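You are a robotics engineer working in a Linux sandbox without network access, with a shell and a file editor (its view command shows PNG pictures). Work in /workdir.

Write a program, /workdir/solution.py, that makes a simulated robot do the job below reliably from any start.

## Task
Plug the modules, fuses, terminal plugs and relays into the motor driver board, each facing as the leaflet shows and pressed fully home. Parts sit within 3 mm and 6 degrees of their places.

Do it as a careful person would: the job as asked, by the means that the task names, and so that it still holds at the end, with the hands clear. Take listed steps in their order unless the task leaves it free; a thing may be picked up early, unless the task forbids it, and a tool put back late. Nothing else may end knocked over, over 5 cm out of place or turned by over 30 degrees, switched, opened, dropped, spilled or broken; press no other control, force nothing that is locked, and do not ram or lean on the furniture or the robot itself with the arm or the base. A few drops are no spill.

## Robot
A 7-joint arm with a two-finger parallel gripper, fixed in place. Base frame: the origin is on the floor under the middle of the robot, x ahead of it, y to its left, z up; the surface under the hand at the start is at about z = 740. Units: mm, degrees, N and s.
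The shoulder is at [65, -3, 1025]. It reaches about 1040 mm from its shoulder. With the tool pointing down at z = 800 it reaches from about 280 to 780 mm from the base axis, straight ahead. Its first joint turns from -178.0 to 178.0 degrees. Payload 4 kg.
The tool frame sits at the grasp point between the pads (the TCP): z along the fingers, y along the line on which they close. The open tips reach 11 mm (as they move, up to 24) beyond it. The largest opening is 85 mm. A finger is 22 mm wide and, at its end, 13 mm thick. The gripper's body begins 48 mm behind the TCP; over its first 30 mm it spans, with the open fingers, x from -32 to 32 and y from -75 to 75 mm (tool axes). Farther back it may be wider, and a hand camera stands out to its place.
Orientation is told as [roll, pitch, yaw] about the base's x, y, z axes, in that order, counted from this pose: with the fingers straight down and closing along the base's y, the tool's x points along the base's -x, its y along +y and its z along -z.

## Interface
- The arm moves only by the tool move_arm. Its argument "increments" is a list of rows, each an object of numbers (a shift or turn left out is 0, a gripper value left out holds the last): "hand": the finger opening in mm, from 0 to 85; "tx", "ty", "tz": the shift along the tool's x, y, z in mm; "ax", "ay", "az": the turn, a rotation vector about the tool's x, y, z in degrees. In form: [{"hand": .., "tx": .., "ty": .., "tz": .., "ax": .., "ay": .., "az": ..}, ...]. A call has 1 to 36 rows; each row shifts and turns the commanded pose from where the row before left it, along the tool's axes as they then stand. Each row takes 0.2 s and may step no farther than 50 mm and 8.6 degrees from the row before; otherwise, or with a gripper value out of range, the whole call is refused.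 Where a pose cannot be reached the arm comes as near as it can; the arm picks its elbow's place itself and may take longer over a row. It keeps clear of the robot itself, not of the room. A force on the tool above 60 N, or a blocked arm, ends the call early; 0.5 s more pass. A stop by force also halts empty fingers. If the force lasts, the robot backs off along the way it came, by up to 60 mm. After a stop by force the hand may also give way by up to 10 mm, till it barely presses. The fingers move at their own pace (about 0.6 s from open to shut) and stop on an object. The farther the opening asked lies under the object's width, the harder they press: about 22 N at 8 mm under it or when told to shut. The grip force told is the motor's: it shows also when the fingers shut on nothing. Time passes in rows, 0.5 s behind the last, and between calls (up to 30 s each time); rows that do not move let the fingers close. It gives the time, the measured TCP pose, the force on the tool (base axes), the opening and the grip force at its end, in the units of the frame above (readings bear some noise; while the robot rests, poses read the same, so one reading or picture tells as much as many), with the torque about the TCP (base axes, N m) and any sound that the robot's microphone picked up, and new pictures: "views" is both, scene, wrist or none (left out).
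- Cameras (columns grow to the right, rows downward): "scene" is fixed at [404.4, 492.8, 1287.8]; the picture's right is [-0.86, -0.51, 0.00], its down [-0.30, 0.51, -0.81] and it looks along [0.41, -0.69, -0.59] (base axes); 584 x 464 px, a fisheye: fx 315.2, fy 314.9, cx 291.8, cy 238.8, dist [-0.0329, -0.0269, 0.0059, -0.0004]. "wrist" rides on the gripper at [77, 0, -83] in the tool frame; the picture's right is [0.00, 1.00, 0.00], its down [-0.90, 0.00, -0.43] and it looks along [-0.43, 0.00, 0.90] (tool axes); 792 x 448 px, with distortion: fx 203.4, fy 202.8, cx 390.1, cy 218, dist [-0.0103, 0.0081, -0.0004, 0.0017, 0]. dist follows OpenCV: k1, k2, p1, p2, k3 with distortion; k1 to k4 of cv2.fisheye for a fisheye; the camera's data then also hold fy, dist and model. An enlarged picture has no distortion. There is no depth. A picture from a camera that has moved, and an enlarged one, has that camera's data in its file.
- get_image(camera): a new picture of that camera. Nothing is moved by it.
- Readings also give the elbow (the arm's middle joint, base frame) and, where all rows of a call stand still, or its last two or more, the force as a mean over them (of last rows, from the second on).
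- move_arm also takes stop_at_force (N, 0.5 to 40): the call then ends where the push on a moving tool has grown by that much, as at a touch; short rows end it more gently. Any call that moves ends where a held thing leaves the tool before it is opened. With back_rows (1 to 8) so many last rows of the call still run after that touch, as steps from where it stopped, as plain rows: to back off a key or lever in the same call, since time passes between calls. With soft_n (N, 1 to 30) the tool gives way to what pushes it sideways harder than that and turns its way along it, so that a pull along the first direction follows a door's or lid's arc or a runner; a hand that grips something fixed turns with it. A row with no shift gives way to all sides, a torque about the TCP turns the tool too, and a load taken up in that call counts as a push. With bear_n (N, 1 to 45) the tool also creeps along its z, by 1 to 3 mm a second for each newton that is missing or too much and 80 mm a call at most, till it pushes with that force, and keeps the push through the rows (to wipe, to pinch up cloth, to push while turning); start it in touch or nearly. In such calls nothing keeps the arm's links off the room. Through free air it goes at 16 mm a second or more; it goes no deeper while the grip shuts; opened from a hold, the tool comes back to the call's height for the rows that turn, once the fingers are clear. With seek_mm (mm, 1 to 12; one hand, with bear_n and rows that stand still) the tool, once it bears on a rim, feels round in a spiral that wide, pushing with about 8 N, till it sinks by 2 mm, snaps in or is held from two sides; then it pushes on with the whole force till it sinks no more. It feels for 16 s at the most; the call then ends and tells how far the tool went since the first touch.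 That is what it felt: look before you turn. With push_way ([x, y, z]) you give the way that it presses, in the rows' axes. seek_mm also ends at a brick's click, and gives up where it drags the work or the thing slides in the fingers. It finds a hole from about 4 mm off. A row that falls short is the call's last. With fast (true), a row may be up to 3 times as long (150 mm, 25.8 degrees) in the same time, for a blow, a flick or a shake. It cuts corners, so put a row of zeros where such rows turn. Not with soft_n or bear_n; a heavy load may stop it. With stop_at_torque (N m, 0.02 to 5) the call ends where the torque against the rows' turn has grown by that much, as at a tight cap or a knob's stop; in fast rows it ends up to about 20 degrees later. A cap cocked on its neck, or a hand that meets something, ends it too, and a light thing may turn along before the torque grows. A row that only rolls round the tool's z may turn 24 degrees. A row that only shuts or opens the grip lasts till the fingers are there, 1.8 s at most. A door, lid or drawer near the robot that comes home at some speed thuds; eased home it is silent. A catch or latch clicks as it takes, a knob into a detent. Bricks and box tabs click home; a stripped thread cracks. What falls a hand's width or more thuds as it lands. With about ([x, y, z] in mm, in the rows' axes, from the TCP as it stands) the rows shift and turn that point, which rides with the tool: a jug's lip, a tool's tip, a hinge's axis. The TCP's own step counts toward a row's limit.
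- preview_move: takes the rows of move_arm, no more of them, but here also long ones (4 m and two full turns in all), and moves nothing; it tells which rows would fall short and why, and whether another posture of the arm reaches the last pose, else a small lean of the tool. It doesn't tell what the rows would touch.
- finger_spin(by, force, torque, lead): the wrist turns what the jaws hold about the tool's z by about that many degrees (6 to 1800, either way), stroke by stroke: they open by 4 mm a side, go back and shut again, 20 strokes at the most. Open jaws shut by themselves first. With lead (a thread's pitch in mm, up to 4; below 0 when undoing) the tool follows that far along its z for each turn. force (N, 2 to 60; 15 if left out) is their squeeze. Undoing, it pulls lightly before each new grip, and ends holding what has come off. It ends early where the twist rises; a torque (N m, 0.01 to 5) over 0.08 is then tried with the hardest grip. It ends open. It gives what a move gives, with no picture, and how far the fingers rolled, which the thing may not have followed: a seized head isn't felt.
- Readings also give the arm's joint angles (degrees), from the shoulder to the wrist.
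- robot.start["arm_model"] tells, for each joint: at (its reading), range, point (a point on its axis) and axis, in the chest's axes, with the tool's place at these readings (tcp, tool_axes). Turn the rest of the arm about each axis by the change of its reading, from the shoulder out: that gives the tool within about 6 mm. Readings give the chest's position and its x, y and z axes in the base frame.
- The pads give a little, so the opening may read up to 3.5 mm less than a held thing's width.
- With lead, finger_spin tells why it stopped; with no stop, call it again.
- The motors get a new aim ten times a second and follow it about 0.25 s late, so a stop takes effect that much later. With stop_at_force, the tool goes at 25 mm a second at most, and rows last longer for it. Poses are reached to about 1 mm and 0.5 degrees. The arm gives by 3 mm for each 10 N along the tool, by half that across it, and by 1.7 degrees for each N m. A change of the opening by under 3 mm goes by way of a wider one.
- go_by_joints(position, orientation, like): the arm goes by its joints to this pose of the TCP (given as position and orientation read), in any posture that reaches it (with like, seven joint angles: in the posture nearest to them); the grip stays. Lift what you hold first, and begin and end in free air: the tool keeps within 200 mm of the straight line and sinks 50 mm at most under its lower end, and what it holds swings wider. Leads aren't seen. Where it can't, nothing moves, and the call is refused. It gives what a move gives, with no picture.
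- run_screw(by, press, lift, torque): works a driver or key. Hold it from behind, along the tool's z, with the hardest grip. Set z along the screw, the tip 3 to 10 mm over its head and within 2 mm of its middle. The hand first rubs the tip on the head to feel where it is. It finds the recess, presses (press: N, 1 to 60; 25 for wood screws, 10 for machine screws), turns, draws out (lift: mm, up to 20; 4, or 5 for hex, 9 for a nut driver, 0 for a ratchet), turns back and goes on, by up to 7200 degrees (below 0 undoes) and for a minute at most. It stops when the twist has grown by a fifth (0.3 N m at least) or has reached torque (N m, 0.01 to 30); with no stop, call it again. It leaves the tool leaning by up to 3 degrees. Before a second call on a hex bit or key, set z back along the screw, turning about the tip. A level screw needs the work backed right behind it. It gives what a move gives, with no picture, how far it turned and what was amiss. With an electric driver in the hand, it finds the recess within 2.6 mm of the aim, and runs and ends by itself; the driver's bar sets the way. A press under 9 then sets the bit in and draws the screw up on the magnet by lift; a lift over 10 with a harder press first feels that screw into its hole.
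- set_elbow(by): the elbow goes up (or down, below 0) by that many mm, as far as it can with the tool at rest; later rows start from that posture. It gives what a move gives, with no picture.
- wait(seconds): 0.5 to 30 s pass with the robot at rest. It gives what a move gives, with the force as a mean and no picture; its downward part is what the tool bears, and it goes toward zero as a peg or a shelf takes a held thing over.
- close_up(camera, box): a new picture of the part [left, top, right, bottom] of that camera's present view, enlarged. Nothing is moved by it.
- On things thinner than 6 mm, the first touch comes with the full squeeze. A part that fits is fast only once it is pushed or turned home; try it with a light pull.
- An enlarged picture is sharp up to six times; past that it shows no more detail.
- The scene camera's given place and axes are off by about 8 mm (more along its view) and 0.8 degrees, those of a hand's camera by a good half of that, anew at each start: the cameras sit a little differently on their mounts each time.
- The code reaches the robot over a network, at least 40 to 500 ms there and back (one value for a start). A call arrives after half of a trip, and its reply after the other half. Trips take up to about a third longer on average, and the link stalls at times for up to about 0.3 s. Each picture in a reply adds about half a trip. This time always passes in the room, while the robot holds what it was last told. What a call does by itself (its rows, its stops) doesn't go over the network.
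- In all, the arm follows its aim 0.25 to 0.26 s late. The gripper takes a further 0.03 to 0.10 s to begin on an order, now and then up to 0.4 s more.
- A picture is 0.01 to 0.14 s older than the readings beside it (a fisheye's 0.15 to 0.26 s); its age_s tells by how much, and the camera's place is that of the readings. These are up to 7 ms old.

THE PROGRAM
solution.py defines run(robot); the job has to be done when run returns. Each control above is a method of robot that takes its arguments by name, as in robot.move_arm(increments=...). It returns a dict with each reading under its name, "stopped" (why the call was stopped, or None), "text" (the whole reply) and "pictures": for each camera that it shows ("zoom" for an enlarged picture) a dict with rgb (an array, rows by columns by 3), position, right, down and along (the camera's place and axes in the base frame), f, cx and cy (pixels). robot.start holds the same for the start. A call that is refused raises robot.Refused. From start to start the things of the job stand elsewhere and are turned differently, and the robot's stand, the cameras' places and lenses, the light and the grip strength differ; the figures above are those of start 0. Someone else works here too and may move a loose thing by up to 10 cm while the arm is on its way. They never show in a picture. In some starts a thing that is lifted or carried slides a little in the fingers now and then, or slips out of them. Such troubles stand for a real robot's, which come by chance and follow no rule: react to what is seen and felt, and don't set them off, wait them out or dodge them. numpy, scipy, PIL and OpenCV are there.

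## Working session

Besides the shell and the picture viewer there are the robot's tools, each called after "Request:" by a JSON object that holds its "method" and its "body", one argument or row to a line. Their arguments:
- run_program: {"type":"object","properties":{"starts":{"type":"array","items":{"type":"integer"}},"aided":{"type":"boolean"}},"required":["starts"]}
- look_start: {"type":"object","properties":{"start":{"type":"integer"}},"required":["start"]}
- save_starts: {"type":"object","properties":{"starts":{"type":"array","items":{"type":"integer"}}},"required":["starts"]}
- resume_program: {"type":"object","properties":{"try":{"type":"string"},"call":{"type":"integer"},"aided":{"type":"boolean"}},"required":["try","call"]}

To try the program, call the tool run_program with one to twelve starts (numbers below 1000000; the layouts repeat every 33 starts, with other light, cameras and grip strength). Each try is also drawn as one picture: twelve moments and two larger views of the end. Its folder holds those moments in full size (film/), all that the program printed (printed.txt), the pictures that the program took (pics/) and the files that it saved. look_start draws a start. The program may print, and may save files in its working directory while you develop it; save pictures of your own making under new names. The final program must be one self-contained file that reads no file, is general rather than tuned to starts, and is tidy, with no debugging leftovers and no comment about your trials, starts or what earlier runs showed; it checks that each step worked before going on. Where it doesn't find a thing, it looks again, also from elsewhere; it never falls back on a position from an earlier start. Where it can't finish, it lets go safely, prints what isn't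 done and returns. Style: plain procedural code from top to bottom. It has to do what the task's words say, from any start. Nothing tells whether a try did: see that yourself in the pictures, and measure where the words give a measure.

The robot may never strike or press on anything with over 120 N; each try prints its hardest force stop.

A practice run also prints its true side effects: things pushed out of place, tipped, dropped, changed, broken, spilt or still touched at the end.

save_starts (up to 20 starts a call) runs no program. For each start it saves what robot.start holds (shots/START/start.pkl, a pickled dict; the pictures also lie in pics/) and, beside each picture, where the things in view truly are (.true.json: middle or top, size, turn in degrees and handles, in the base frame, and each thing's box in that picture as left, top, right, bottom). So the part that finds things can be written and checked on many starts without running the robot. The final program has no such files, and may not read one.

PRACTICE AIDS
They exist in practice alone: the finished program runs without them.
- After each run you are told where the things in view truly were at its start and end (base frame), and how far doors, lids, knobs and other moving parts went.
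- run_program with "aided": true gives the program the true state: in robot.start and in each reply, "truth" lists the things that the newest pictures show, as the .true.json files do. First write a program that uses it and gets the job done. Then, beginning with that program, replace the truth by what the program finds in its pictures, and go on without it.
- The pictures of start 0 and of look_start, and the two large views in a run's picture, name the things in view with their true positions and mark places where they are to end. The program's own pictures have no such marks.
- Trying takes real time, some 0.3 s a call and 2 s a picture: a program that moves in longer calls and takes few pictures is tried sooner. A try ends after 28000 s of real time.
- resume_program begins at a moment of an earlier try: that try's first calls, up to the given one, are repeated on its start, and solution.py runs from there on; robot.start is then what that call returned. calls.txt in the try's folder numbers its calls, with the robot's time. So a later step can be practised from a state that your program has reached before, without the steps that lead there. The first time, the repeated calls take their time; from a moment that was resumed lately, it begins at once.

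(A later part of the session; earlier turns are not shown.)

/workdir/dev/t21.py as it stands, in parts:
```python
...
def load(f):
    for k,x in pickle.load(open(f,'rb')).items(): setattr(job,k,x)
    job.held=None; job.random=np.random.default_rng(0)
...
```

```bash
cd /workdir; cat src/40_motion.py src/60_plan.py
```

```text
# ---------------------------------------------------------------------------------------------
# Moving
# ---------------------------------------------------------------------------------------------

ROW_KEYS = ("tx", "ty", "tz", "ax", "ay", "az")


class Setback(Exception):
    """A step didn't work out; the part has to be looked at and planned for again."""


def note(reply):
    axes = Rotation.from_euler("xyz", reply["orientation"], degrees=True).as_matrix() @ TOOL_DOWN
    job.reading, job.tool = reply, make_pose(axes, reply["position"])
    job.snapped |= "snap" in str(reply.get("heard"))
    if job.held is not None:
        job.held.pose = job.tool @ job.held.grip


def check_hold():
    if job.held is not None and job.reading["opening"] < job.held.width - 4.5:
        job.held, job.aim = None, job.tool
        raise Setback("it slipped out of the fingers")


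def rows_through(poses):
    """The rows that take the commanded pose through the poses."""
    steps = inverse(np.array([job.aim] + list(poses[:-1]))) @ np.array(poses)
    turns = Rotation.from_matrix(steps[:, :3, :3]).as_rotvec(degrees=True)
    return [dict(zip(ROW_KEYS, map(float, row))) for row in np.c_[steps[:, :3, 3], turns]]


def straight(start, end, stride):
    """Poses on the straight way to `end`, at most `stride` mm and a quarter as many degrees apart."""
    distance, angle = apart(start, end)
    count = max(1, int(np.ceil(max(distance / stride, angle / min(max(stride / 4, 1), 8)))))
    shares = np.arange(1, count + 1)[:, None] / count
    return list(twisted(start, np.zeros(3), shares * difference(start, end)))


def follow(poses, opening=None, **options):
    """Move through the poses, one row each; tells whether the arm went on to the end."""
    for first in range(0, len(poses), 36):
        way = np.array([job.aim] + list(poses[first:first + 36]))
        rows = rows_through(way[1:])
        if opening is not None:
            rows[0]["hand"] = float(opening)
        note(job.robot.move_arm(increments=rows, **options))
        check_hold()
        if job.reading["stopped"]:
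            fine = np.array([pose for pair in zip(way, way[1:]) for pose in straight(*pair, 0.3)])
            job.aim = fine[np.linalg.norm(fine[:, :3, 3] - job.tool[:3, 3], axis=1).argmin()]
            if apart(job.aim, job.tool)[0] > 2 or apart(job.aim, job.tool)[1] > 1:
                job.aim = job.tool
            return False
        job.aim = way[-1]
    return True


def correct_aim(gain):
    """Draw the estimate of the commanded pose towards the pose that the free tool has taken."""
    job.aim = twisted(job.aim, np.zeros(3), gain * difference(job.aim, job.tool))


def slide(goal, stride=20, opening=None):
    """Move straight through free air."""
    arrived = follow(straight(job.aim, goal, stride) + [goal], opening)
    correct_aim(0.35)
    return arrived


def edge_to(goal, tolerance):
    """Get to a nearby pose within a tolerance, if the joints allow that."""
    for _ in range(6):
        follow([goal] * 2)
        if apart(job.tool, goal)[0] < tolerance or job.reading["stopped"]:
            break
        correct_aim(0.6)
        tolerance *= 1.15


def feel(goal, force, stride=2):
    """Move straight until something pushes back; tells whether it did."""
    return not follow(straight(job.aim, goal, stride), stop_at_force=force)


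def set_fingers(opening, rows=4):
    follow([job.aim] * rows, opening)


def bearing_of(point):
    x, y, _ = point - job.shoulder
    return np.degrees(np.arctan2(y, x))


def to_polar(pose, last_joint):
    """Radius, bearing and height about the shoulder, the tool's lean (2) and its roll."""
    x, y, z = pose[:3, 3] - job.shoulder
    bearing = bearing_of(pose[:3, 3])
    axes = turn("z", -bearing) @ pose[:3, :3]
    lean = unit(np.cross(-UP, axes[:, 2])) * np.arccos(np.clip(-axes[2, 2], -1, 1))
    level = Rotation.from_rotvec(-lean).as_matrix() @ axes
    roll = np.degrees(np.arctan2(level[1, 0], level[0, 0]))
    roll += 360 * np.round((last_joint - roll) / 360)
    return np.array([np.hypot(x, y), bearing, z, *np.degrees(lean[:2]), roll])


def from_polar(polar):
    radius, bearing, height = polar[:, :3].T
    lean = Rotation.from_rotvec(np.c_[polar[:, 3:5], 0 * radius], degrees=True).as_matrix()
    frame = turn("z", bearing)
    return make_pose(frame @ lean @ turn("z", polar[:, 5] + 180) @ TOOL_DOWN,
                     job.shoulder + radius[:, None] * frame[:, :, 0] + height[:, None] * UP)


def row_lengths(poses):
    """How many full rows it takes from each pose to the next."""
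    steps = inverse(poses[:-1]) @ poses[1:]
    return np.maximum(np.linalg.norm(steps[:, :3, 3], axis=1) / 46,
                      np.degrees(Rotation.from_matrix(steps[:, :3, :3]).magnitude()) / 7.9)


def route(stations):
    """Poses, a quarter of a row apart, through stations in polar form, slowing down at each."""
    poses = [from_polar(stations[0][None])[0]]
    for start, end in zip(stations, stations[1:]):
        shares = np.linspace(0, 1, 21)
        way = np.r_[0, np.cumsum(row_lengths(from_polar(start + shares[:, None] * (end - start))))]
        if way[-1] > 0.01:
            rows = int(np.ceil(way[-1] + 0.6))
            pace = np.repeat(np.r_[np.ones(rows - 1), 0.4], 4)
            shares = np.interp(np.cumsum(pace) / pace.sum() * way[-1], way, shares)
            poses += list(from_polar(start + shares[:, None] * (end - start)))
    return np.array(poses)


def room_around(poses, openings, bodies, enough):
    """The least gap between the bodies and the hand with what it holds, at each pose."""
    boxes = np.r_[finger_boxes(min(openings), max(openings)), hand_boxes(max(openings))]
    gaps = clearance(poses, boxes, bodies, enough)
    if job.held is not None:
        solid = KINDS[job.held.name].solid
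        gaps = np.minimum(gaps, clearance(poses @ job.held.grip, solid, bodies, enough))
    return gaps


def keeps_clear(poses, openings, bodies, margin=14):
    """Whether a way keeps a margin from the bodies; near its ends it may be as close as they are."""
    gaps = room_around(poses, openings, bodies, margin)
    way = np.r_[0, np.cumsum(row_lengths(poses))]
    needed = np.minimum(np.minimum(gaps[0] + 3 * way, gaps[-1] + 3 * (way[-1] - way)), margin)
    return (gaps >= needed - 3).all()


def routes(goal):
    """Ways to a goal: the direct one, then higher ones, then those that begin or end along the tool."""
    poses = job.aim, goal
    last_joints = job.reading["joint angles"][6], posture(goal[None])[0][0, 6]
    start, end = map(to_polar, poses, last_joints)
    yield [start, end]
    for backs, height in itertools.product(((0, 0), (0, 90), (90, 0), (90, 90)),
                                           (90, 110, 135, 180, 250)):
        height += job.table - job.shoulder[2]
        drawn = [shifted(pose, -back * pose[:3, 2]) for pose, back in zip(poses, backs)]
        above = [np.r_[polar[:2], max(polar[2], height), polar[3:]]
                 for polar in map(to_polar, drawn, last_joints)]
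        upright = [np.r_[np.clip(polar[0], 380, 520), polar[1], height, 0, 0, polar[5]]
                   for polar in above]
        for between in ([], upright[:1], upright[1:], upright):
            yield [start, above[0], *between, above[1], end]


def falls_short(poses):
    """Whether the arm itself says that it couldn't follow the poses."""
    picks = np.unique(np.linspace(0, len(poses) - 1, 36).round().astype(int))
    try:
        reply = job.robot.preview_move(increments=rows_through([poses[pick] for pick in picks]))
    except job.robot.Refused:
        return True
    return "would fall short" in reply


def within_reach(poses):
    """Whether a way stays within easy reach once it has got there."""
    fine = np.isfinite(posture(poses)[1])
    return fine[fine.argmax():].all()


def unwind():
    """Bring a wound-up arm back to its usual posture, in the free air high above the table."""
    start = to_polar(job.aim, job.reading["joint angles"][6])
    high = np.array([380, start[1], job.table + 330 - job.shoulder[2], 0, 0, start[5]])
    follow(list(route([start, start + [0, 0, 70, 0, 0, 0], high])[4::4]))
    for lean, roll in itertools.product((40, 20, 0), (0, 90, -90)):
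        rest = from_polar(np.array([[high[0] + 5 * lean, *high[1:3], 0, -lean, roll]]))
        angles = Rotation.from_matrix(rest[0, :3, :3] @ TOOL_DOWN).as_euler("xyz", degrees=True)
        try:
            note(job.robot.go_by_joints(position=rest[0, :3, 3].tolist(), orientation=angles.tolist(),
                                        like=posture(rest)[0][0].tolist()))
        except job.robot.Refused:
            continue
        break
    job.aim = job.tool
    check_hold()


def travel(goal, opening=None):
    """Go to a pose on a way that is free and within reach."""
    pan, _, arm_roll, _, forearm_roll, _, _ = job.reading["joint angles"]
    if abs(pan - bearing_of(job.tool[:3, 3])) > 90 or abs(arm_roll) > 90 or abs(forearm_roll) > 105:
        unwind()
    openings = [job.reading["opening"]] + [opening] * (opening is not None)
    for stations in routes(goal):
        poses = route(stations)
        if len(poses) < 2:
            return slide(goal, opening=opening)
        rows = list(poses[4::4])
        if not (keeps_clear(poses, openings, [table_body(TALLEST_PART)])
                and keeps_clear(poses, openings, surroundings(but=job.held))
                and within_reach(poses[4::2]) and not falls_short(rows)):
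            continue
        arrived = follow(rows + [goal], opening)
        distance, angle = apart(job.tool, goal)
        correct_aim(0.8 if distance < 4 and angle < 2 else 1)
        if not arrived or distance > 8 or angle > 4:
            raise Setback(f"the arm was stopped on its way ({job.reading['stopped']})")
        return
    raise Setback("there is no free way for the arm")


# ---------------------------------------------------------------------------------------------
# Choosing how to grip
# ---------------------------------------------------------------------------------------------

HOVER = 50  # how far above a grip the hand arrives and leaves


def pad_fits(face, along, aside):
    """Places for a pad on a face's points: how far it goes along and aside, and the grip's weakness."""
    depths, sides = face @ along, face @ aside
    step = max(np.ptp(depths) / 14, 0.7)
    tips, offsets = (values.ravel() for values in np.meshgrid(
        np.arange(depths.min() + 2.5, depths.max() + 2, step),
        np.arange(-12, 12.1, 2) + (sides.min() + sides.max()) / 2))
    touched = ((depths < tips[:, None]) & (depths > tips[:, None] - 30)
               & (abs(sides - offsets[:, None]) < FINGER_WIDTH / 2)).astype(float)
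    counts = np.maximum(touched.sum(1), 1)
    centres = touched @ face / counts[:, None]
    radii = np.sqrt(np.maximum(touched @ (face ** 2).sum(1) / counts - (centres ** 2).sum(1), 0.1))
    off_axis = np.linalg.norm(centres[:, :2], axis=1)
    off_pad = abs(centres @ aside - offsets)
    weakness = 5 / radii + 12 / np.sqrt(counts) + 0.7 * off_axis / radii + 0.04 * off_pad
    return tips, offsets, weakness


@lru_cache(maxsize=None)
def grasps(name):
    """All ways to grip a kind of part: the tool's poses in its frame, the widths and weaknesses."""
    kind, found = KINDS[name], []
    for (low, high), closing in itertools.product(kind.grips, (0, 1)):
        width, spans = high[closing] - low[closing], [np.arange(a + 0.35, b, 0.7) for a, b in zip(low, high)]
        spans[closing] = [0]
        face = np.array(list(itertools.product(*spans)))
        across = np.eye(3)[closing]
        for angle in np.arange(-180, 180, 7.5):
            along = turn("xy"[closing], angle) @ -UP
            aside = np.cross(across, along)
            tips, offsets, weakness = pad_fits(face, along, aside)
            points = (np.outer(tips - tip_reach(width), along) + np.outer(offsets, aside)
                      + across * (low + high) / 2)
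            for sign in (1, -1):
                poses = make_pose(np.c_[sign * aside, sign * across, along], points)
                boxes = np.r_[finger_boxes(width + 0.2, width + 8), hand_boxes(width)]
                boxes[:, 1, 2] += 1
                good = weakness < min(weakness.min() + 5, 9)
                good[good] = clearance(poses[good], boxes, [(make_pose(), kind.solid)], 1) > 0
                found += [(pose, width, weak, len(found)) for pose, weak in zip(poses[good], weakness[good])]
    poses, widths, weakness, firsts = map(np.array, zip(*found))
    return SimpleNamespace(poses=poses, widths=widths, weakness=weakness, firsts=firsts)


def lean_of(poses):
    return np.degrees(np.arccos(np.clip(-poses[..., 2, 2], -1, 1)))


def way_out(tools):
    """The direction in which the open fingers come and go: as near to up as their pads allow."""
    return unit(UP - tools[..., 2:3, 1] * tools[..., :3, 1])


def reach_costs(tools):
    """The arm's strain at tool poses and above them; infinite where it can't get there."""
    costs = np.where(lean_of(tools) < 66, 0.0, np.inf)
    for weight, rise in ((1, 0), (0.5, HOVER * UP), (0.5, HOVER * way_out(tools))):
        some = np.isfinite(costs)
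        if some.any():
            costs[some] += weight * posture(shifted(tools, rise)[some])[1]
    return costs


def room_costs(tools, widths, openings, bodies, least=0.35):
    """How tight it is for the hand at tool poses and on its way there; infinite where it collides."""
    costs = np.zeros(len(tools))
    for width, opening in set(zip(widths, openings)):
        for height in (0, 6, 15, 30, HOVER):
            some = np.flatnonzero((widths == width) & (openings == opening) & np.isfinite(costs))
            if not len(some):
                break
            poses = shifted(tools[some], height * way_out(tools[some]))
            fingers = clearance(poses, finger_boxes(opening if height else width, opening), bodies, 2.5)
            hand = clearance(poses, hand_boxes(opening), bodies, 8)
            tight = np.where((fingers > least) & (hand > 3), 0.3 * (2.5 - fingers) + 0.15 * (8 - hand), np.inf)
            costs[some] = np.maximum(costs[some], tight)
    return costs


def seat_of(spot):
    """The pose of the part that sits at one of the PLACES."""
    _, name, x, y = spot
    return job.board @ make_pose(position=[x, y, SOCKETS[KINDS[name].socket][2]])


def seating_costs(part, seat, poses, widths):
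    """The cost of pushing a part into a seat with each of some grasps."""
    tools = seat @ poses
    costs = reach_costs(tools) + (lean_of(tools) / 40) ** 2
    some = np.isfinite(costs)
    costs[some] += room_costs(tools[some], widths[some], widths[some] + 6, surroundings(part))
    return costs


def lying_poses(name, point):
    """The poses in which a part may be set down at a point of the table, and their risks."""
    kind, poses, risks = KINDS[name], [], []
    for index, (down, tip) in enumerate(rests(name)):
        if tip > 7:
            pose = levelled(make_pose(position=-kind.middle), kind.middle, down)
            pose = shifted(pose, -place(pose, kind.hull)[:, 2].min() * UP)
            poses += list(make_pose(turn("z", np.arange(0, 360, 20)), point) @ pose)
            risks += [2.5 + 20 / tip + 4 * job.toppled[name, index]] * 18
    return np.array(poses), np.array(risks)


def outlook(part, seat, point):
    """What it costs to get a part into a seat, with or without setting it down at a point.

    Gives, for each grasp, the cost of seating it and of setting it down first; and, for each way
    of lying there, the pose, the cost from there on and the best next grasp.
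    """
    options = grasps(part.name)
    direct = np.min([seating_costs(part, pose, options.poses, options.widths)
                     for pose in twins(part.name, seat)], axis=0) + options.weakness
    if KINDS[part.name].socket == "fuse":  # seen from straight above, its tilt doesn't show
        sights = unit(KINDS[part.name].middle - (options.poses @ job.mount)[:, :3, 3])
        direct += 2.5 * (sights[:, 2] < -0.88)
    lying, risks = lying_poses(part.name, point)
    leaders, groups = np.unique(options.firsts, return_inverse=True)
    holds = np.empty((len(lying), len(direct)), np.float32)
    for first in range(0, len(lying), 18):
        tools = lying[first] @ options.poses
        costs = np.where(lean_of(tools) < 58, 0.5 * (lean_of(tools) / 45) ** 2, np.inf)
        some = np.isfinite(costs)
        costs[some] += room_costs(tools[some], options.widths[some], options.widths[some] + 10,
                                  [table_body()])
        turned = (lying[first:first + 18, None] @ options.poses[leaders]).reshape(-1, 4, 4)
        holds[first:first + 18] = costs + reach_costs(turned).reshape(18, -1)[:, groups]
    onward = direct
    for _ in range(2):
        values = risks + (holds + onward).min(1)
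        following = (holds + onward).argmin(1)
        aside = (holds + values[:, None]).min(0) + 0.6 * options.weakness
        onward = np.minimum(direct, aside)
    return SimpleNamespace(direct=direct, aside=aside, lying=lying, values=values, following=following)


def holding_costs(tools, widths, openings, bodies):
    """The cost of bringing the fingers round a loose part at each of some tool poses."""
    costs = 0.5 * (lean_of(tools) / 45) ** 2 + reach_costs(tools)
    some = np.isfinite(costs)
    costs[some] += room_costs(tools[some], widths[some], openings[some], bodies)
    return costs


def retry_costs(part, tools):
    """The cost of coming at a part from a side from which it has been tried before."""
    axes = part.pose[:3, :3].T @ tools[:, :3, :3]
    return sum(3.0 * (np.einsum("nij,ij->n", axes, tried) > 2.85) for tried in part.tried)


def seat_for(part):
    """The seat that a part of this kind is to go to next."""
    return next(seat_of(spot) for spot in job.todo + PLACES if spot[1] == part.name)


def plan_grip(part, seat=None):
    """The best way to take hold of a part for a seat, or just to move it; None if there is none."""
    options, bodies = grasps(part.name), surroundings(part)
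    point = free_spots(middle_of(part), part)[0]
    ahead = outlook(part, seat_for(part) if seat is None else seat, point)
    direct = (ahead.direct <= ahead.aside) & (seat is not None)
    tools, plans = part.pose @ options.poses, []
    onward = np.where(direct, ahead.direct, ahead.aside) + retry_costs(part, tools)
    for spare in (4.5, 2):
        openings = options.widths + 2 * spare
        costs = onward + holding_costs(tools, options.widths, openings, bodies) + 2 / spare
        best = costs.argmin()
        plans.append(SimpleNamespace(
            action="plug" if direct[best] else "move", part=part, tool=tools[best],
            width=options.widths[best], opening=openings[best], cost=costs[best]))
    plan = min(plans, key=lambda plan: plan.cost)
    return plan if np.isfinite(plan.cost) else None


def pushers(part, frames):
    """Tool poses in which the shut fingers stand ready to push a part along the frames' x axes.

    Also gives how unsure each push is. The fingertip should meet the part low and in its middle,
    and the more the fingers overhang it, the sooner they ride up on it.
    """
    count, kind = len(frames), KINDS[part.name]
    leans = job.random.triangular(-20, 10, 65, count) * (job.random.random(count) < 0.8)
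    sways = job.random.uniform(-55, 55, count) * (job.random.random(count) < 0.7)
    quarters = job.random.integers(4, size=count)
    axes = frames @ turn("y", leans) @ turn("x", sways) @ turn("z", 90 * quarters) @ TOOL_DOWN
    tip = finger_boxes(0, -2 * TAPER)
    tip[:, 0, 2] = 0
    lowest = -np.sign(axes[:, 2].round(2)) * tip[0, 1]
    offsets, levels = job.random.uniform(-9, 9, count), place(part.pose, kind.hull)[:, 2]
    points = middle_of(part) + offsets[:, None] * frames[:, :, 1]
    points[:, 2] = levels.min() + (np.ptp(levels) - 5) * job.random.choice([0, 0.25, 0.5], count)
    tools = make_pose(axes, points - np.einsum("nij,nj->ni", axes, lowest))
    bites = -clearance(tools, tip, [(part.pose, kind.grips)])
    doubts = np.where(bites > 2.5, 5 / np.maximum(bites, 2) + (offsets / 4) ** 2, np.inf)
    tight = np.arange(count)
    while len(tight):
        tools[tight, :3, 3] -= frames[tight, :, 0]
        tight = tight[clearance(tools[tight], finger_boxes(0, 0), [part_body(part)], 2) < 1.5]
    overhangs = np.where(leans < 0, 3, 1 + quarters % 2 / 2) * leans
    return tools, doubts + (overhangs / 25) ** 2 + 2 * abs(np.sin(np.radians(sways)))


def pushed(part, way, length):
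    """The pose in which a part ends when the flat of the fingers has pushed it along a way."""
    kind = KINDS[part.name]
    pose = levelled(part.pose, kind.middle, rests(part.name)[rest_of(part.name, part.pose)][0])
    edge = pose[:3, abs(pose[2, :3]).argmin()]
    skew = np.arctan2(np.cross(edge, way)[2], edge @ way)
    squared = (skew + np.pi / 4) % (np.pi / 2) - np.pi / 4
    pose = twisted(pose, kind.middle, np.r_[0, 0, squared, length * way])
    return shifted(pose, -above_ground(place(pose, kind.hull)).min() * UP)


def awkwardness(part, poses):
    """How hard it would be to grip a part that lies the same way up at about each of some poses."""
    options, middle = grasps(part.name), KINDS[part.name].middle
    tools = poses[0] @ options.poses
    tips = place_many(tools, corners(finger_boxes(20, 20)).reshape(-1, 3))[..., 2].min(1)
    usable = (lean_of(tools) < 50) & (tips > place(poses[0], KINDS[part.name].hull)[:, 2].min())
    some = job.random.permutation(np.flatnonzero(usable))[:120]
    middles = poses[:, :3, :3] @ middle + poses[:, :3, 3]
    distances = np.linalg.norm(middles - free_spots(middle_of(part), part)[0], axis=1)
    column = np.array([box(0, 0, 1, 1, 130, 300)])
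    headroom = clearance(make_pose(position=middles), column, surroundings(part), 120)
    hopeless = 20 + distances / 30 - headroom / 10
    widths, total = np.tile(options.widths[some], len(poses)), distances / 150
    for skew in np.radians([-12, 0, 12]):
        skewed = twisted(poses, middle, np.array([0, 0, skew, 0, 0, 0]))
        tools = (skewed[:, None] @ options.poses[some]).reshape(-1, 4, 4)
        costs = holding_costs(tools, widths, widths + 8, surroundings(part))
        total += np.minimum(costs.reshape(len(poses), -1).min(1), hopeless) / 3
    return total


def plan_push(part):
    """A push that slides a part to where it can be gripped more easily, or None."""
    kind, bodies = KINDS[part.name], surroundings(part)
    headings = job.random.choice(np.r_[0:360:15, 0:360:90, 0:360:90], 30000)
    frames = job.board[:3, :3] @ turn("z", headings)
    (starts, costs), ways, shut = pushers(part, frames), frames[:, :, 0], np.zeros(len(frames))
    tools = shifted(starts, (1 + TAPER * abs(starts[:, 2, 1:2])) * UP)  # just off the ground
    costs += holding_costs(tools, shut, shut, bodies) + retry_costs(part, tools)
    core, plans = kind.grips + [[1.5] * 3, [-1.5] * 3], {}
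    snag = min(clearance(part.pose[None], kind.solid, bodies)[0], 0) - 1  # where its pins catch
    for length in range(7, 130, 7):
        some = np.flatnonzero(np.isfinite(costs))
        if not len(some):
            break
        moved, slid = (shifted(pose, length * ways[some]) for pose in (tools[some], part.pose))
        free = ((clearance(moved, finger_boxes(0, 0), bodies, 1) > 0.5)
                & (clearance(moved, hand_boxes(0), bodies, 4) > 3)
                & (clearance(slid, core, bodies, 1) > 0) & np.isfinite(reach_costs(moved)))
        costs[some] += np.where(free, 4.0 * (clearance(slid, kind.solid, bodies, 1) < snag), np.inf)
        for index in sorted(some[free], key=lambda index: -costs[index]):
            plans[headings[index], length] = SimpleNamespace(
                action="push", part=part, tool=starts[index], way=ways[index], length=length,
                cost=costs[index] + length / 80 + 20 / length)
    if not plans:
        return None
    plans = list(plans.values())
    ends = np.array([pushed(part, plan.way, plan.length) for plan in plans])
    return plans[np.argmin(awkwardness(part, ends) + [plan.cost for plan in plans])]


def resting_places(part):
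    """Tool poses that set the held part down well for its next grip, the best first."""
    options, bodies = grasps(part.name), surroundings(part)
    spots = free_spots(middle_of(part), part)
    for _ in range(3):
        ahead = outlook(part, seat_for(part), spots[0])
        tools, widths = ahead.lying @ inverse(part.grip), np.full(len(ahead.lying), part.width)
        costs = (np.minimum(ahead.values, 60) + reach_costs(tools) + 0.5 * (lean_of(tools) / 45) ** 2
                 + room_costs(tools, widths, widths + 8, bodies, least=-3))
        widths = options.widths[ahead.following]
        costs += np.minimum(room_costs(ahead.lying @ options.poses[ahead.following], widths,
                                       widths + 9, bodies), 6)
        costs += abs(posture(tools)[0] - job.reading["joint angles"]).max(1) / 300
        yield from (tools[choice] for choice in np.argsort(costs)[:3] if np.isfinite(costs[choice]))
        spots = spots[np.linalg.norm(spots - spots[0], axis=1) > 90]
    yield from places_as_it_hangs(part)


def places_as_it_hangs(part):
    """Tool poses that bring the held part down on a free spot without tipping it."""
    middle, tips = middle_of(part), corners(finger_boxes(part.width, part.width)).reshape(-1, 3)
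    lowest = np.r_[place(part.pose, KINDS[part.name].hull), place(job.tool, tips)][:, 2].min()
    hanging = shifted(job.tool, -np.r_[middle[:2], lowest - 0.5])
    for spot in free_spots(middle, part)[:60:12]:
        tools = make_pose(turn("z", np.arange(0, 360, 20)), spot) @ hanging
        widths = np.full(len(tools), part.width)
        costs = reach_costs(tools) + room_costs(tools, widths, widths + 8, surroundings(part), -3)
        if np.isfinite(costs.min()):
            yield tools[costs.argmin()]
```

```bash
cd /workdir; cat src/50_find.py; ls /tmp/t31*
```

```text
# ---------------------------------------------------------------------------------------------
# Finding the board, the leaflet and the parts
# ---------------------------------------------------------------------------------------------

ON_TABLE = np.diag([0.0, 0, 1, 1, 1, 0])  # the twists that keep a thing flat on the table
SIGHT_ANGLE = 12  # between the tool's axis and the line of sight to what is looked at
PART_COLOURS = sorted({COLOUR[kind.colour] for kind in KINDS.values()})


def aimed(heading, slant, point, distance, roll=0):
    """Tool poses in which the camera sees a point from a distance, clear of the fingers.

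    The line of sight leans by `slant` towards `heading` (the top of the picture), by `roll` aside.
    """
    axes = turn("z", heading + 180) @ turn("y", slant) @ turn("x", roll) @ TOOL_DOWN
    eyes = point - distance * axes[..., 2]
    axes = axes @ turn("y", SIGHT_ANGLE)
    return make_pose(axes, eyes - axes @ job.mount[:3, 3])


def survey():
    """Pictures of the whole table from high above, from other points of view each time."""
    stations = [(bearing, 430, 0) for bearing in (58, 7, -44)]
    stations += [(bearing, 740, 17) for bearing in (-30, -5, 20, 45)]
    swing, lean = np.sin(2 * job.surveys), 6 * (job.surveys % 3)
    job.surveys += 1
    rise = max(job.table + 350 - job.aim[2, 3], 0) * (job.leaflet is None)
    slide(shifted(job.aim, rise * UP), 30)
    views = []
    for bearing, radius, slant in stations[::1 if bearing_of(job.tool[:3, 3]) > 0 else -1]:
        point = job.shoulder + radius * turn("z", bearing + 9 * swing)[:, 0]
        point[2] = job.table
        pose = aimed(bearing + 30 * swing, slant + lean, point, 450 + 2 * slant)
        try:
            travel(pose, 85)
        except Setback:
            continue
        views.append(look(point, 480))
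    return views


def commonest_colour(views):
    """The colour that most of the pictures' pixels have."""
    pixels = np.vstack([view.rgb[::6, ::6].reshape(-1, 3) for view in views])
    logs = np.log(pixels + 8)
    hues = logs[:, [0, 2]] - logs[:, [1]]
    alike = np.ones(len(pixels), bool)
    for radius in (0.15, 0.08, 0.05):
        alike = np.linalg.norm(hues - np.median(hues[alike], axis=0), axis=1) < radius
    return np.median(pixels[alike], axis=0)


def grid(length, width, spacing):
    """Points that fill a rectangle round the origin."""
    xs, ys = (np.linspace(-size / 2, size / 2, int(size / spacing) + 2) for size in (length, width))
    return np.array([(x, y, 0) for x in xs for y in ys])


def rim(length, width, spacing):
    return edge_points(np.array([box(0, 0, length, width, 0, 0)]), spacing)[0]


def fit_standing(marks, views, height):
    """The pose of a large thing that faces the robot more or less.

    A mark is some of its points, a colour (None for any but the table's), and +1 if the points
    have that colour or -1 if they don't.
    """
    layers = []
    for view in views:
        tone = tones(cv2.resize(view.rgb, None, fx=0.5, fy=0.5, interpolation=cv2.INTER_AREA))
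        table = likeness(tone, COLOUR["table"])
        lens = np.diag([view.focal / 2, view.focal / 2, 1])
        lens[:2, 2] = (view.centre + 0.5) / 2 + 0.5
        for points, colour, sign in marks:
            values = 2 - table if colour is None else likeness(tone, COLOUR[colour]) - table - 1
            values = cv2.GaussianBlur(np.clip(values, -1, 1), (0, 0), 1)
            layers.append((lens @ inverse(view.camera)[:3], points, np.pad(sign * values, 1)))

    def score(poses):
        total = np.zeros(len(poses))
        for projection, points, values in layers:
            matrix = projection @ poses
            image = np.swapaxes(matrix[:, :, :3] @ points.T + matrix[:, :, 3:], 1, 2)
            total += lookup(values, image[..., :2] / np.maximum(image[..., 2:], 1)).sum(1)
        return total

    positions = job.random.uniform([380, -350, height], [950, 450, height], (6000, 3))
    poses = make_pose(turn("z", job.random.uniform(-140, -40, len(positions))), positions)
    stages = [(150, 5, 8, 30), (50, 8, 3, 10), (10, 20, 0.8, 3)]
    return climb(score, poses, np.zeros(3), stages, ON_TABLE)[0][0]


def find_board(views):
    marks = [(np.r_[grid(260, 160, 30), rim(274, 174, 15)], "board", 1),
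             (rim(286, 186, 15), "board", -1)]
    for low, high in FIXTURE.boxes[:2]:
        centre, (length, width, _) = np.r_[(low + high)[:2] / 2, high[2]], high - low
        marks += [(centre + rim(length - 10, width - 10, 20), "tray", 1),
                  (centre + rim(length + 10, width + 10, 20), "tray", -1)]
    return fit_standing(marks, views, job.table + BOARD_HEIGHT)


def find_leaflet(views):
    sheet = make_pose(turn("x", 90 - LEAFLET_LEAN)) @ make_pose(position=[0, LEAFLET_LENGTH / 2, 0])
    inner, outer = (rim(LEAFLET_WIDTH + grow, LEAFLET_LENGTH + grow, 10) for grow in (-8, 14))
    face = grid(LEAFLET_WIDTH - 30, LEAFLET_LENGTH - 30, 45)
    marks = [(place(sheet, inner[inner[:, 1] < 60]), "white", 1), (place(sheet, face), None, 1),
             (place(sheet, outer[outer[:, 1] < 60]), None, -1)]
    return fit_standing(marks, views, job.table)


@lru_cache(maxsize=None)
def printed_outlines():
    """Points on the outlines that are printed round the sockets, and the lines' directions."""
    boxes = [box(x, y, *SOCKETS[KINDS[name].socket][3:], 0, 0) for _, name, x, y in PLACES]
    points, _, along = edge_points(np.array(boxes), 2.5)
    return points, along


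def outlines_in_view(view, board):
    points = place(board, printed_outlines()[0])
    sockets = FIXTURE.boxes[-len(PLACES):] + [[-0.6, -0.6, 0], [0.6, 0.6, 0]]
    blockers = [(board, sockets), (view.tool, finger_boxes(view.opening, view.opening))]
    return inside(view, project(view, points), 10) & ~hidden(blockers, view.camera[:3, 3], points)


def apparent_board(view):
    """The board's pose as this one view shows it."""
    red = np.log(view.rgb[..., 0] + 20)
    lines = np.minimum(cv2.morphologyEx(red, cv2.MORPH_TOPHAT, np.ones((7, 7), np.uint8)), 0.6)
    lines = cv2.GaussianBlur(lines, (0, 0), 1.8) - cv2.GaussianBlur(lines, (0, 0), 6)
    points = printed_outlines()[0][outlines_in_view(view, job.board)][::2]

    def score(poses):
        return lookup(lines, project(view, place_many(poses, points))).sum(1)

    twists = job.random.normal(size=(8000, 6)) * [0, 0, 0.01, 7, 7, 7]
    return climb(score, twisted(job.board, np.zeros(3), twists), np.zeros(3),
                 [(60, 8, 0.5, 2), (10, 20, 0.3, 0.7)])[0][0]


def match_outlines(view, board, reach):
    """The outline points that show in a view, their pixels and the lines' normals there."""
    seen = outlines_in_view(view, board)
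    points, along = (values[seen] for values in printed_outlines())
    pixels, normals = image_normals(view, place(board, points), along @ board[:3, :3].T)
    lines = profiles(np.ascontiguousarray(view.rgb[..., 0]), pixels, normals, reach + 3)
    offsets, merit = best_peaks(lines[:, 3:-3], lines[:, 3:-3] - (lines[:, 6:] + lines[:, :-6]) / 2)
    clear = merit > 8
    return points[clear], (pixels + offsets[:, None] * normals)[clear], normals[clear]


def calibrate(views, boards, height=None):
    """Fit the camera's mount and the board's pose to the print; gives the share that agrees.

    `boards` is where the board seems to be in each view, `height` its height if that is known.
    """
    def board_pose(values):
        return twisted(job.board, np.zeros(3), np.r_[0, 0, values[6:10]])

    def misses(values, matches):
        jitters = values[10:].reshape(-1, 3)
        errors = []
        for view, jitter, (points, pixels, normals) in zip(views, jitters, matches):
            camera = shifted(mounted(view.told, values[:6]), jitter)
            seen = project(view, place(board_pose(values), points), camera)
            errors.append(((seen - pixels) * normals).sum(1))
        return errors

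    def residuals(values, matches):
        off_level = 0 if height is None else board_pose(values)[2, 3] - height
        errors = np.concatenate(misses(values, matches))
        return np.r_[errors / (1 + (errors / tolerance) ** 2) ** 0.25, 6 * values[10:], 9 * off_level]

    values = np.r_[job.mount_error, np.zeros(4 + 3 * len(views))]
    for reach, tolerance in ((4, 2.0), (3, 0.6), (3, 0.4)):
        matches = [match_outlines(view, board, reach) for view, board in zip(views, boards)]
        scales = np.r_[[0.01] * 3, [1] * 3, 0.01, np.ones(len(values) - 7)]
        values = least_squares(residuals, values, x_scale=scales, args=(matches,), max_nfev=25).x
        for view in views:
            view.camera = mounted(view.told, values[:6])
        boards = [shifted(board_pose(values), -jitter) for jitter in values[10:].reshape(-1, 3)]
    shares = [np.mean(abs(errors) < 1) for errors in misses(values, matches)]
    job.mount_error, job.board = values[:6], board_pose(values)
    job.table = job.board[2, 3] - BOARD_HEIGHT
    return np.array(shares)


def view_poses(point, distance):
    """Free poses from which the camera sees a point, their directions of view and their costs."""
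    heading, slant, roll = np.array(list(itertools.product(
        range(-135, 136, 15), range(-45, 46, 15), range(-40, 41, 20))), float).T
    poses = aimed(bearing_of(point) + heading, slant, point, distance, roll)
    directions = unit(point - (poses @ job.mount)[:, :3, 3])
    angles, strain = posture(poses)
    lowest = place_many(poses, corners(finger_boxes(85, 85)).reshape(-1, 3))[..., 2].min(1)
    usable = np.isfinite(strain) & (directions[:, 2] < -0.55) & (lowest > job.table + 52)
    usable[usable] = room_around(poses[usable], [85], surroundings(), 20) > 14
    poses, directions, angles, strain = (values[usable] for values in (poses, directions, angles, strain))
    costs = strain + abs(angles - job.reading["joint angles"]).max(1) / 60
    for body_pose, boxes in surroundings()[1:]:
        for aside in np.r_[np.eye(3), -np.eye(3)[:2]] * 7:
            origin = place(inverse(body_pose), point + aside)
            if not ((origin > boxes[:, 0]) & (origin < boxes[:, 1])).all(1).any():
                costs += 0.7 * (cast(boxes, origin, -directions @ body_pose[:3, :3])[0] < distance)
    return poses, directions, costs


def look_anew(point, span, earlier, distance=190, wish=None):
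    """A view of a point from another direction than the earlier ones, if possible along `wish`."""
    poses, directions, costs = (np.concatenate(values) for values in zip(
        view_poses(point, distance), view_poses(point, distance + 70)))
    costs += 1.5 * (np.linalg.norm((poses @ job.mount)[:, :3, 3] - point, axis=1) > distance + 30)
    for view in earlier:
        cosines = directions @ unit(point - view.camera[:3, 3])
        costs += np.maximum(58 - np.degrees(np.arccos(np.clip(cosines, -1, 1))), 0) / 8
    if wish is not None:
        costs -= 4 * directions @ wish
    for choice in np.argsort(costs)[:40:5]:
        try:
            travel(poses[choice], 85)
        except Setback:
            continue
        return look(point, span)
    raise Setback("it can't be seen from near by")


def board_views(round_):
    """Views of the board from all round."""
    views = []
    for x, heading, slant in ((-50, -110, -28), (-50, -70, 30), (50, -25, 14), (0, 10, -18),
                              (50, 70, 30), (50, 110, -28)):
        point = place(job.board, np.array([x, 0.0, 0]))
        try:
            travel(aimed(heading + 15 * round_, slant - 5 * round_, point, 215))
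        except Setback:
            continue
        views.append(look(point, 150))
    return views


def sightings(views, threshold=1.0):
    """Patches in the views that no known thing explains: their place and their colours' areas."""
    found = []
    for view in views:
        paint_backdrop(view)
        scale = pixels_per_mm(view, on_level(view, np.array([[396.0, 224.0]]), job.table)[0])
        maps = evidence(view, PART_COLOURS, 2.5 * scale)
        stack = np.array([maps[colour] for colour in PART_COLOURS])
        mask = cv2.GaussianBlur(stack.max(0), (0, 0), 1.6 * scale) > threshold
        count, labels = cv2.connectedComponents(mask.astype(np.uint8))
        for label in range(1, count):
            rows, columns = np.nonzero(labels == label)
            centre = np.array([[columns.mean(), rows.mean()]])
            point = on_level(view, centre, job.table + 9)[0]
            cell = pixels_per_mm(view, point) ** -2
            radius = np.linalg.norm((point - job.shoulder)[:2])
            if 25 < len(rows) * cell < 3500 and 150 < radius < 950 and on_table(point):
                values = stack[:, rows, columns]
                areas = ((values > values.max(0) - 1) & (values > threshold)).sum(1) * cell
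                found.append((point, areas))
    spots = []
    for point, areas in sorted(found, key=lambda patch: -patch[1].sum()):
        near = [spot for spot in spots if np.linalg.norm(spot.points[0] - point) < 24]
        if near:
            near[0].points.append(point)
            near[0].areas = near[0].areas + areas
        else:
            spots.append(SimpleNamespace(points=[point], areas=areas))
    for spot in spots:
        spot.point = np.mean(spot.points, axis=0)
        pixels = [project(view, spot.point) for view in views]
        chances = sum(inside(view, pixel, 4) and lookup(view.backdrop, pixel) != ANY_COLOUR
                      for view, pixel in zip(views, pixels))
        spot.areas = dict(zip(PART_COLOURS, spot.areas / len(spot.points)))
        spot.share = len(spot.points) / max(chances, len(spot.points))
    return spots


def on_table(point):
    """Whether a point lies on the stretch of the table round the board."""
    x, y, _ = place(inverse(job.board), point)
    return abs(x) < 590 and -350 < y < 420


def free_spots(near, but=None, taken=()):
    """Points on the table within easy reach, the roomiest and nearest first."""
    points = grid(400, 1000, 20) + [500, job.board[1, 3], job.table]
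    radii = np.linalg.norm((points - job.shoulder)[:, :2], axis=1)
    points = points[(radii > 380) & (radii < 620)]
    bodies = surroundings(but)[1:]
    bodies += [(make_pose(position=point), np.array([box(0, 0, 50, 50, 0, 9)])) for point in taken]
    gaps = clearance(make_pose(position=points), np.array([box(0, 0, 1, 1, 0, 40)]), bodies, 90)
    return points[np.argsort(np.linalg.norm(points - near, axis=1) - 12 * gaps)]


def feel_table(taken):
    """The table's height, from a light touch of the shut fingers away from the taken points."""
    for spot in free_spots(job.tool[:3, 3], taken=taken)[:40:15]:
        touch = make_pose(turn("z", bearing_of(spot) + 180) @ TOOL_DOWN, spot + tip_reach(0) * UP)
        travel(shifted(touch, 60 * UP), 0)
        touched = (feel(shifted(touch, 6 * UP), 3, stride=5)
                   or feel(shifted(touch, -6 * UP), 3, stride=0.7))
        height = job.tool[2, 3] - tip_reach(0)
        slide(shifted(touch, 60 * UP))
        if touched and abs(height - job.table) < 3:
            return height
    return job.table


def set_up():
    """Find the board and the leaflet and calibrate the camera; gives the views of the table."""
    for round_ in range(3):
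        job.table, job.mount_error = TABLE_GUESS, np.zeros(6)
        views = survey()
        if len(views) < 3:
            continue
        job.table_colour = commonest_colour(views)
        job.board, job.leaflet = find_board(views), find_leaflet(views)
        close = board_views(round_)
        if len(close) < 4 or calibrate(close, [apparent_board(view) for view in close]).min() < 0.7:
            continue
        for view in views:
            view.camera = mounted(view.told, job.mount_error)
        job.leaflet = find_leaflet(views)
        height = feel_table([spot.point for spot in sightings(views)])
        calibrate(close, [job.board] * len(close), height + BOARD_HEIGHT)
        return views
    raise Setback("the board wasn't found")


def missing():
    """The names of the parts that aren't accounted for, with their numbers."""
    return NEEDED - Counter(part.name for part in job.loose + job.fitted)


def resemblance(name, spot):
    """How much a patch looks like a kind of part; 0 is the most."""
    kind = KINDS[name]
    own = spot.areas[COLOUR[kind.colour]]
    if kind.colour == "black":
        own = max(own, spot.areas[COLOUR["grey"]])
    foreign = max(spot.areas[COLOUR[colour]] for colour in ("orange", "red", "purple", "green")
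                  if colour != kind.colour and (colour, kind.colour) != ("orange", "brown"))
    return np.log(spot.share) - abs(np.log((own + 10) / kind.area)) - foreign / 200


def identify(views, point):
    """The kind and pose of the part that the views show at a point; None if they show none."""
    spots = [spot for view in views[-2:] for spot in sightings([view], 0.5)
             if np.linalg.norm(spot.point - point) < 32]
    colours = {KINDS[name].colour for name in KINDS for spot in spots if resemblance(name, spot) > -2}
    fits = {}
    for name in [name for name in KINDS if KINDS[name].colour in colours]:
        guesses = []
        if name == "wide plug":  # either end of it looks like the narrow plug
            guesses = fits["narrow plug"].pose @ make_pose(position=[[-5.06, 0, 0], [5.06, 0, 0]])
        fit = fits[name] = search_pose(name, views, point, 7, guesses)
        known = [part_body(part) for part in job.loose + job.fitted]
        fit.overlaps = clearance(fit.pose[None], KINDS[name].grips, known)[0] < -2
        floats = clearance(fit.pose[None], KINDS[name].solid, surroundings())[0] > 4
        sunk = clearance(fit.pose[None], KINDS[name].grips, surroundings()[:2])[0] < -2.5
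        fit.unlikely = floats or sunk
    return max((fit for fit in fits.values() if fit.match > 0.5 and not fit.overlaps),
               key=lambda fit: fit.merit - 300 * fit.unlikely, default=None)


def face_hidden(fit):
    """Whether a display lies on its face, so that no view can tell which way round it is."""
    return fit.name == "display module" and fit.pose[2, 2] < -0.7


def inspect(point):
    """Look closely at a point and note the part that lies there; tells whether there is one."""
    views, wish = [], None
    for count in range(1, 5):
        try:
            views.append(look_anew(point, 80, views, wish=wish))
        except Setback:
            return False
        if count == 1:
            continue
        fit = identify(views[-3:], point)
        if fit is None:
            return False
        sure = fit.agreement > 0.5 and (fit.lead > CLEAR_LEAD or face_hidden(fit))
        if (sure and not fit.unlikely) or (count == 4 and fit.agreement > 0.38):
            job.loose.append(SimpleNamespace(name=fit.name, pose=fit.pose, tried=[],
                                             lead=fit.lead, confirmed=False, snapped=False))
            return True
        if fit.agreement < 0.25 and count == 3:
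            return False
        point, wish = middle_of(fit), -fit.pose[:3, 2] if fit.agreement > 0.38 else None
    return False


def follow_up(views, threshold, least):
    """Inspect the patches in the views that look most like the missing parts, the nearest first."""
    spots, tried = sightings(views, threshold), Counter()
    while True:
        chosen = []
        for name, count in missing().items():
            ranked = sorted(spots, key=lambda spot: -resemblance(name, spot))[:count]
            chosen += [(name, spot) for spot in ranked
                       if resemblance(name, spot) > least and tried[name] < 6]
        if not chosen:
            return
        name, spot = min(chosen, key=lambda pair: np.linalg.norm(pair[1].point - job.tool[:3, 3]))
        known = len(job.loose)
        if inspect(spot.point) and name in missing() and job.loose[-1].name != name:
            if np.linalg.norm(middle_of(job.loose[-1]) - spot.point) > 14:
                inspect(spot.point)
        tried[name] += len(job.loose) == known
        spots = [other for other in spots if other is not spot and all(
            np.linalg.norm(middle_of(part) - other.point) > 16 for part in job.loose[known:])]


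def search_for(name, near=None):
    """Look for a missing part: where it was last, then round there, then all over the table.

    If more parts of a kind are noted than there are, one is mistaken; they are all found anew.
    """
    if near is not None:
        point = np.r_[near[:2], near[2] - above_ground(near) + 8]
        views = []
        for span in (200, 300, 420):
            try:
                views.append(look_anew(point, span, views, distance=0.4 * span + 150, wish=-UP))
            except Setback:
                continue
            follow_up(views, 1.0, -1.5)
            if name not in missing():
                return
        if inspect(point) and name not in missing():
            return
    for round_ in range(3):
        counts = Counter(part.name for part in job.loose + job.fitted)
        job.loose = [part for part in job.loose if counts[part.name] <= NEEDED[part.name]]
        follow_up(survey(), 0.5 if round_ else 1.0, -2.5 - round_)
        if name not in missing():
            returnls: cannot access '/tmp/t31*': No such file or directory
```

```bash
for i in $(seq 1 57); do [ -f /tmp/t31_0.pkl -a -f /tmp/t31_1.pkl ] && break; sleep 10; done; ls -la /tmp/t31*; cat /tmp/o0 /tmp/o1 | tail
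```

```text
ls: cannot access '/tmp/t31*': No such file or directory
```

```bash
cd /workdir/dev; python3 -c "
import pickle
o=pickle.load(open('/tmp/t29.pkl','rb')); print(sum('n' in x for x in o))"; for i in $(seq 1 50); do [ -f /tmp/t31_0.pkl -a -f /tmp/t31_1.pkl ] && break; sleep 10; done; ls -la /tmp/t31*; ps aux | grep t31
```

```text
771
agent     5542  0.0  0.0   4320  2648 ?        S    23:23   0:00 grep t31ls: cannot access '/tmp/t31*': No such file or directory
```

```bash
cd /workdir; cp -r src src_v7; awk 'length>100{print FILENAME":"FNR": "length": "$0}' src/*.py; for i in $(seq 1 40); do [ -f /tmp/t31_0.pkl -a -f /tmp/t31_1.pkl ] && break; sleep 10; done; ls -la /tmp/t31*
```

```text
src/10_models.py:121: 101:     return part_kind(("black", 600), "display", [body], rows + [box(0, 0, 15.2, 17.7, 0, 3)], pieces)
src/20_geometry.py:43: 102:     """A pose turned about its own point `pivot` by twist[:3] (radians), then shifted by twist[3:]."""
src/20_geometry.py:112: 103:     """For each pose, the least gap (up to `enough`) between its boxes and the (pose, boxes) bodies."""
src/20_geometry.py:169: 102:     """Joint angles for TCP poses with the upper arm rolled by `roll`, and which are within limits."""
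src/20_geometry.py:208: 105:     """The ways in which a part can lie: its direction that points down, and the tip it takes to fall."""
src/20_geometry.py:237: 105:         left, near, right, far = np.round(np.r_[low[:2] + [401, 121], high[:2] + [400, 120]]).astype(int)
src/30_vision.py:185: 102:             side = (np.einsum("pji,pj->pi", poses[:, :3, :3], eye - middles) @ directions.T).argmax(1)
src/30_vision.py:265: 105:     """For each row, the peak of `signal` with most merit: its offset from the middle, and that merit."""
src/30_vision.py:312: 102:     offsets, merit = best_peaks(slope, np.minimum(contrast, 0.4) * nearness / (1 + np.exp(-step / 2)))
src/30_vision.py:353: 103:     A wrong colour counts against a pose up to `doubt`, but not on faces seen at a glance: they mirror.
src/30_vision.py:383: 103:     """The length of the picture's edges that a pose explains, less a share of those that it misses."""
src/30_vision.py:413: 102:             dot, opposite, bar, gap = lookup(view.rgb, pixels).mean(1).reshape(4, -1)[:, seen].mean(1)
src/40_motion.py:36: 102:     """Poses on the straight way to `end`, at most `stride` mm and a quarter as many degrees apart."""
src/40_motion.py:150: 101:     """Whether a way keeps a margin from the bodies; near its ends it may be as close as they are."""
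src/40_motion.py:158: 104:     """Ways to a goal: the direct one, then higher ones, then those that begin or end along the tool."""
src/40_motion.py:200: 102:             note(job.robot.go_by_joints(position=rest[0, :3, 3].tolist(), orientation=angles.tolist(),
src/50_find.py:176: 102:         return np.r_[errors / (1 + (errors / tolerance) ** 2) ** 0.25, 6 * values[10:], 9 * off_level]
src/50_find.py:202: 106:     poses, directions, angles, strain = (values[usable] for values in (poses, directions, angles, strain))
src/50_find.py:355: 102:     colours = {KINDS[name].colour for name in KINDS for spot in spots if resemblance(name, spot) > -2}
src/60_plan.py:11: 104:     """Places for a pad on a face's points: how far it goes along and aside, and the grip's weakness."""
src/60_plan.py:33: 109:         width, spans = high[closing] - low[closing], [np.arange(a + 0.35, b, 0.7) for a, b in zip(low, high)]
src/60_plan.py:49: 109:                 found += [(pose, width, weak, len(found)) for pose, weak in zip(poses[good], weakness[good])]
src/60_plan.py:74: 102:     """How tight it is for the hand at tool poses and on its way there; infinite where it collides."""
src/60_plan.py:82: 104:             fingers = clearance(poses, finger_boxes(opening if height else width, opening), bodies, 2.5)
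src/60_plan.py:84: 111:             tight = np.where((fingers > least) & (hand > 3), 0.3 * (2.5 - fingers) + 0.15 * (8 - hand), np.inf)
src/60_plan.py:145: 103:     return SimpleNamespace(direct=direct, aside=aside, lying=lying, values=values, following=following)
src/60_plan.py:283: 101:         costs = (np.minimum(ahead.values, 60) + reach_costs(tools) + 0.5 * (lean_of(tools) / 45) ** 2
src/70_work.py:102: 101:     fits += [fit_edges(name, twisted(expected, middle, slip), [view], prior=loose) for slip in slips]
src/70_work.py:213: 103:         if fit.agreement < 0.25 or min(part.lead, 200) + fit.lead < 0 or best_seat(part, seat) is None:
src/70_work.py:238: 103:     fit, = rate_fits(part.name, [fit_edges(part.name, part.pose, views, prior=(part.pose, stiffness))],
src/70_work.py:255: 101:     touched = feel(shifted(home, 8 * UP), 3, stride=5) or feel(shifted(home, -2.5 * UP), 3, stride=2)
src/70_work.py:319: 102:     in_the_way = [part for part in job.loose if clearance(seat[None], room, [part_body(part)])[0] < 0]
src/70_work.py:423: 104:     print("Not done: " + ", ".join(spot[0] for spot in job.todo) if job.todo else "All parts are home.")
-rw-r--r-- 1 agent agent 2177080 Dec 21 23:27 /tmp/t31_0.pkl
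-rw-r--r-- 1 agent agent 2129871 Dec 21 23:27 /tmp/t31_1.pkl
```

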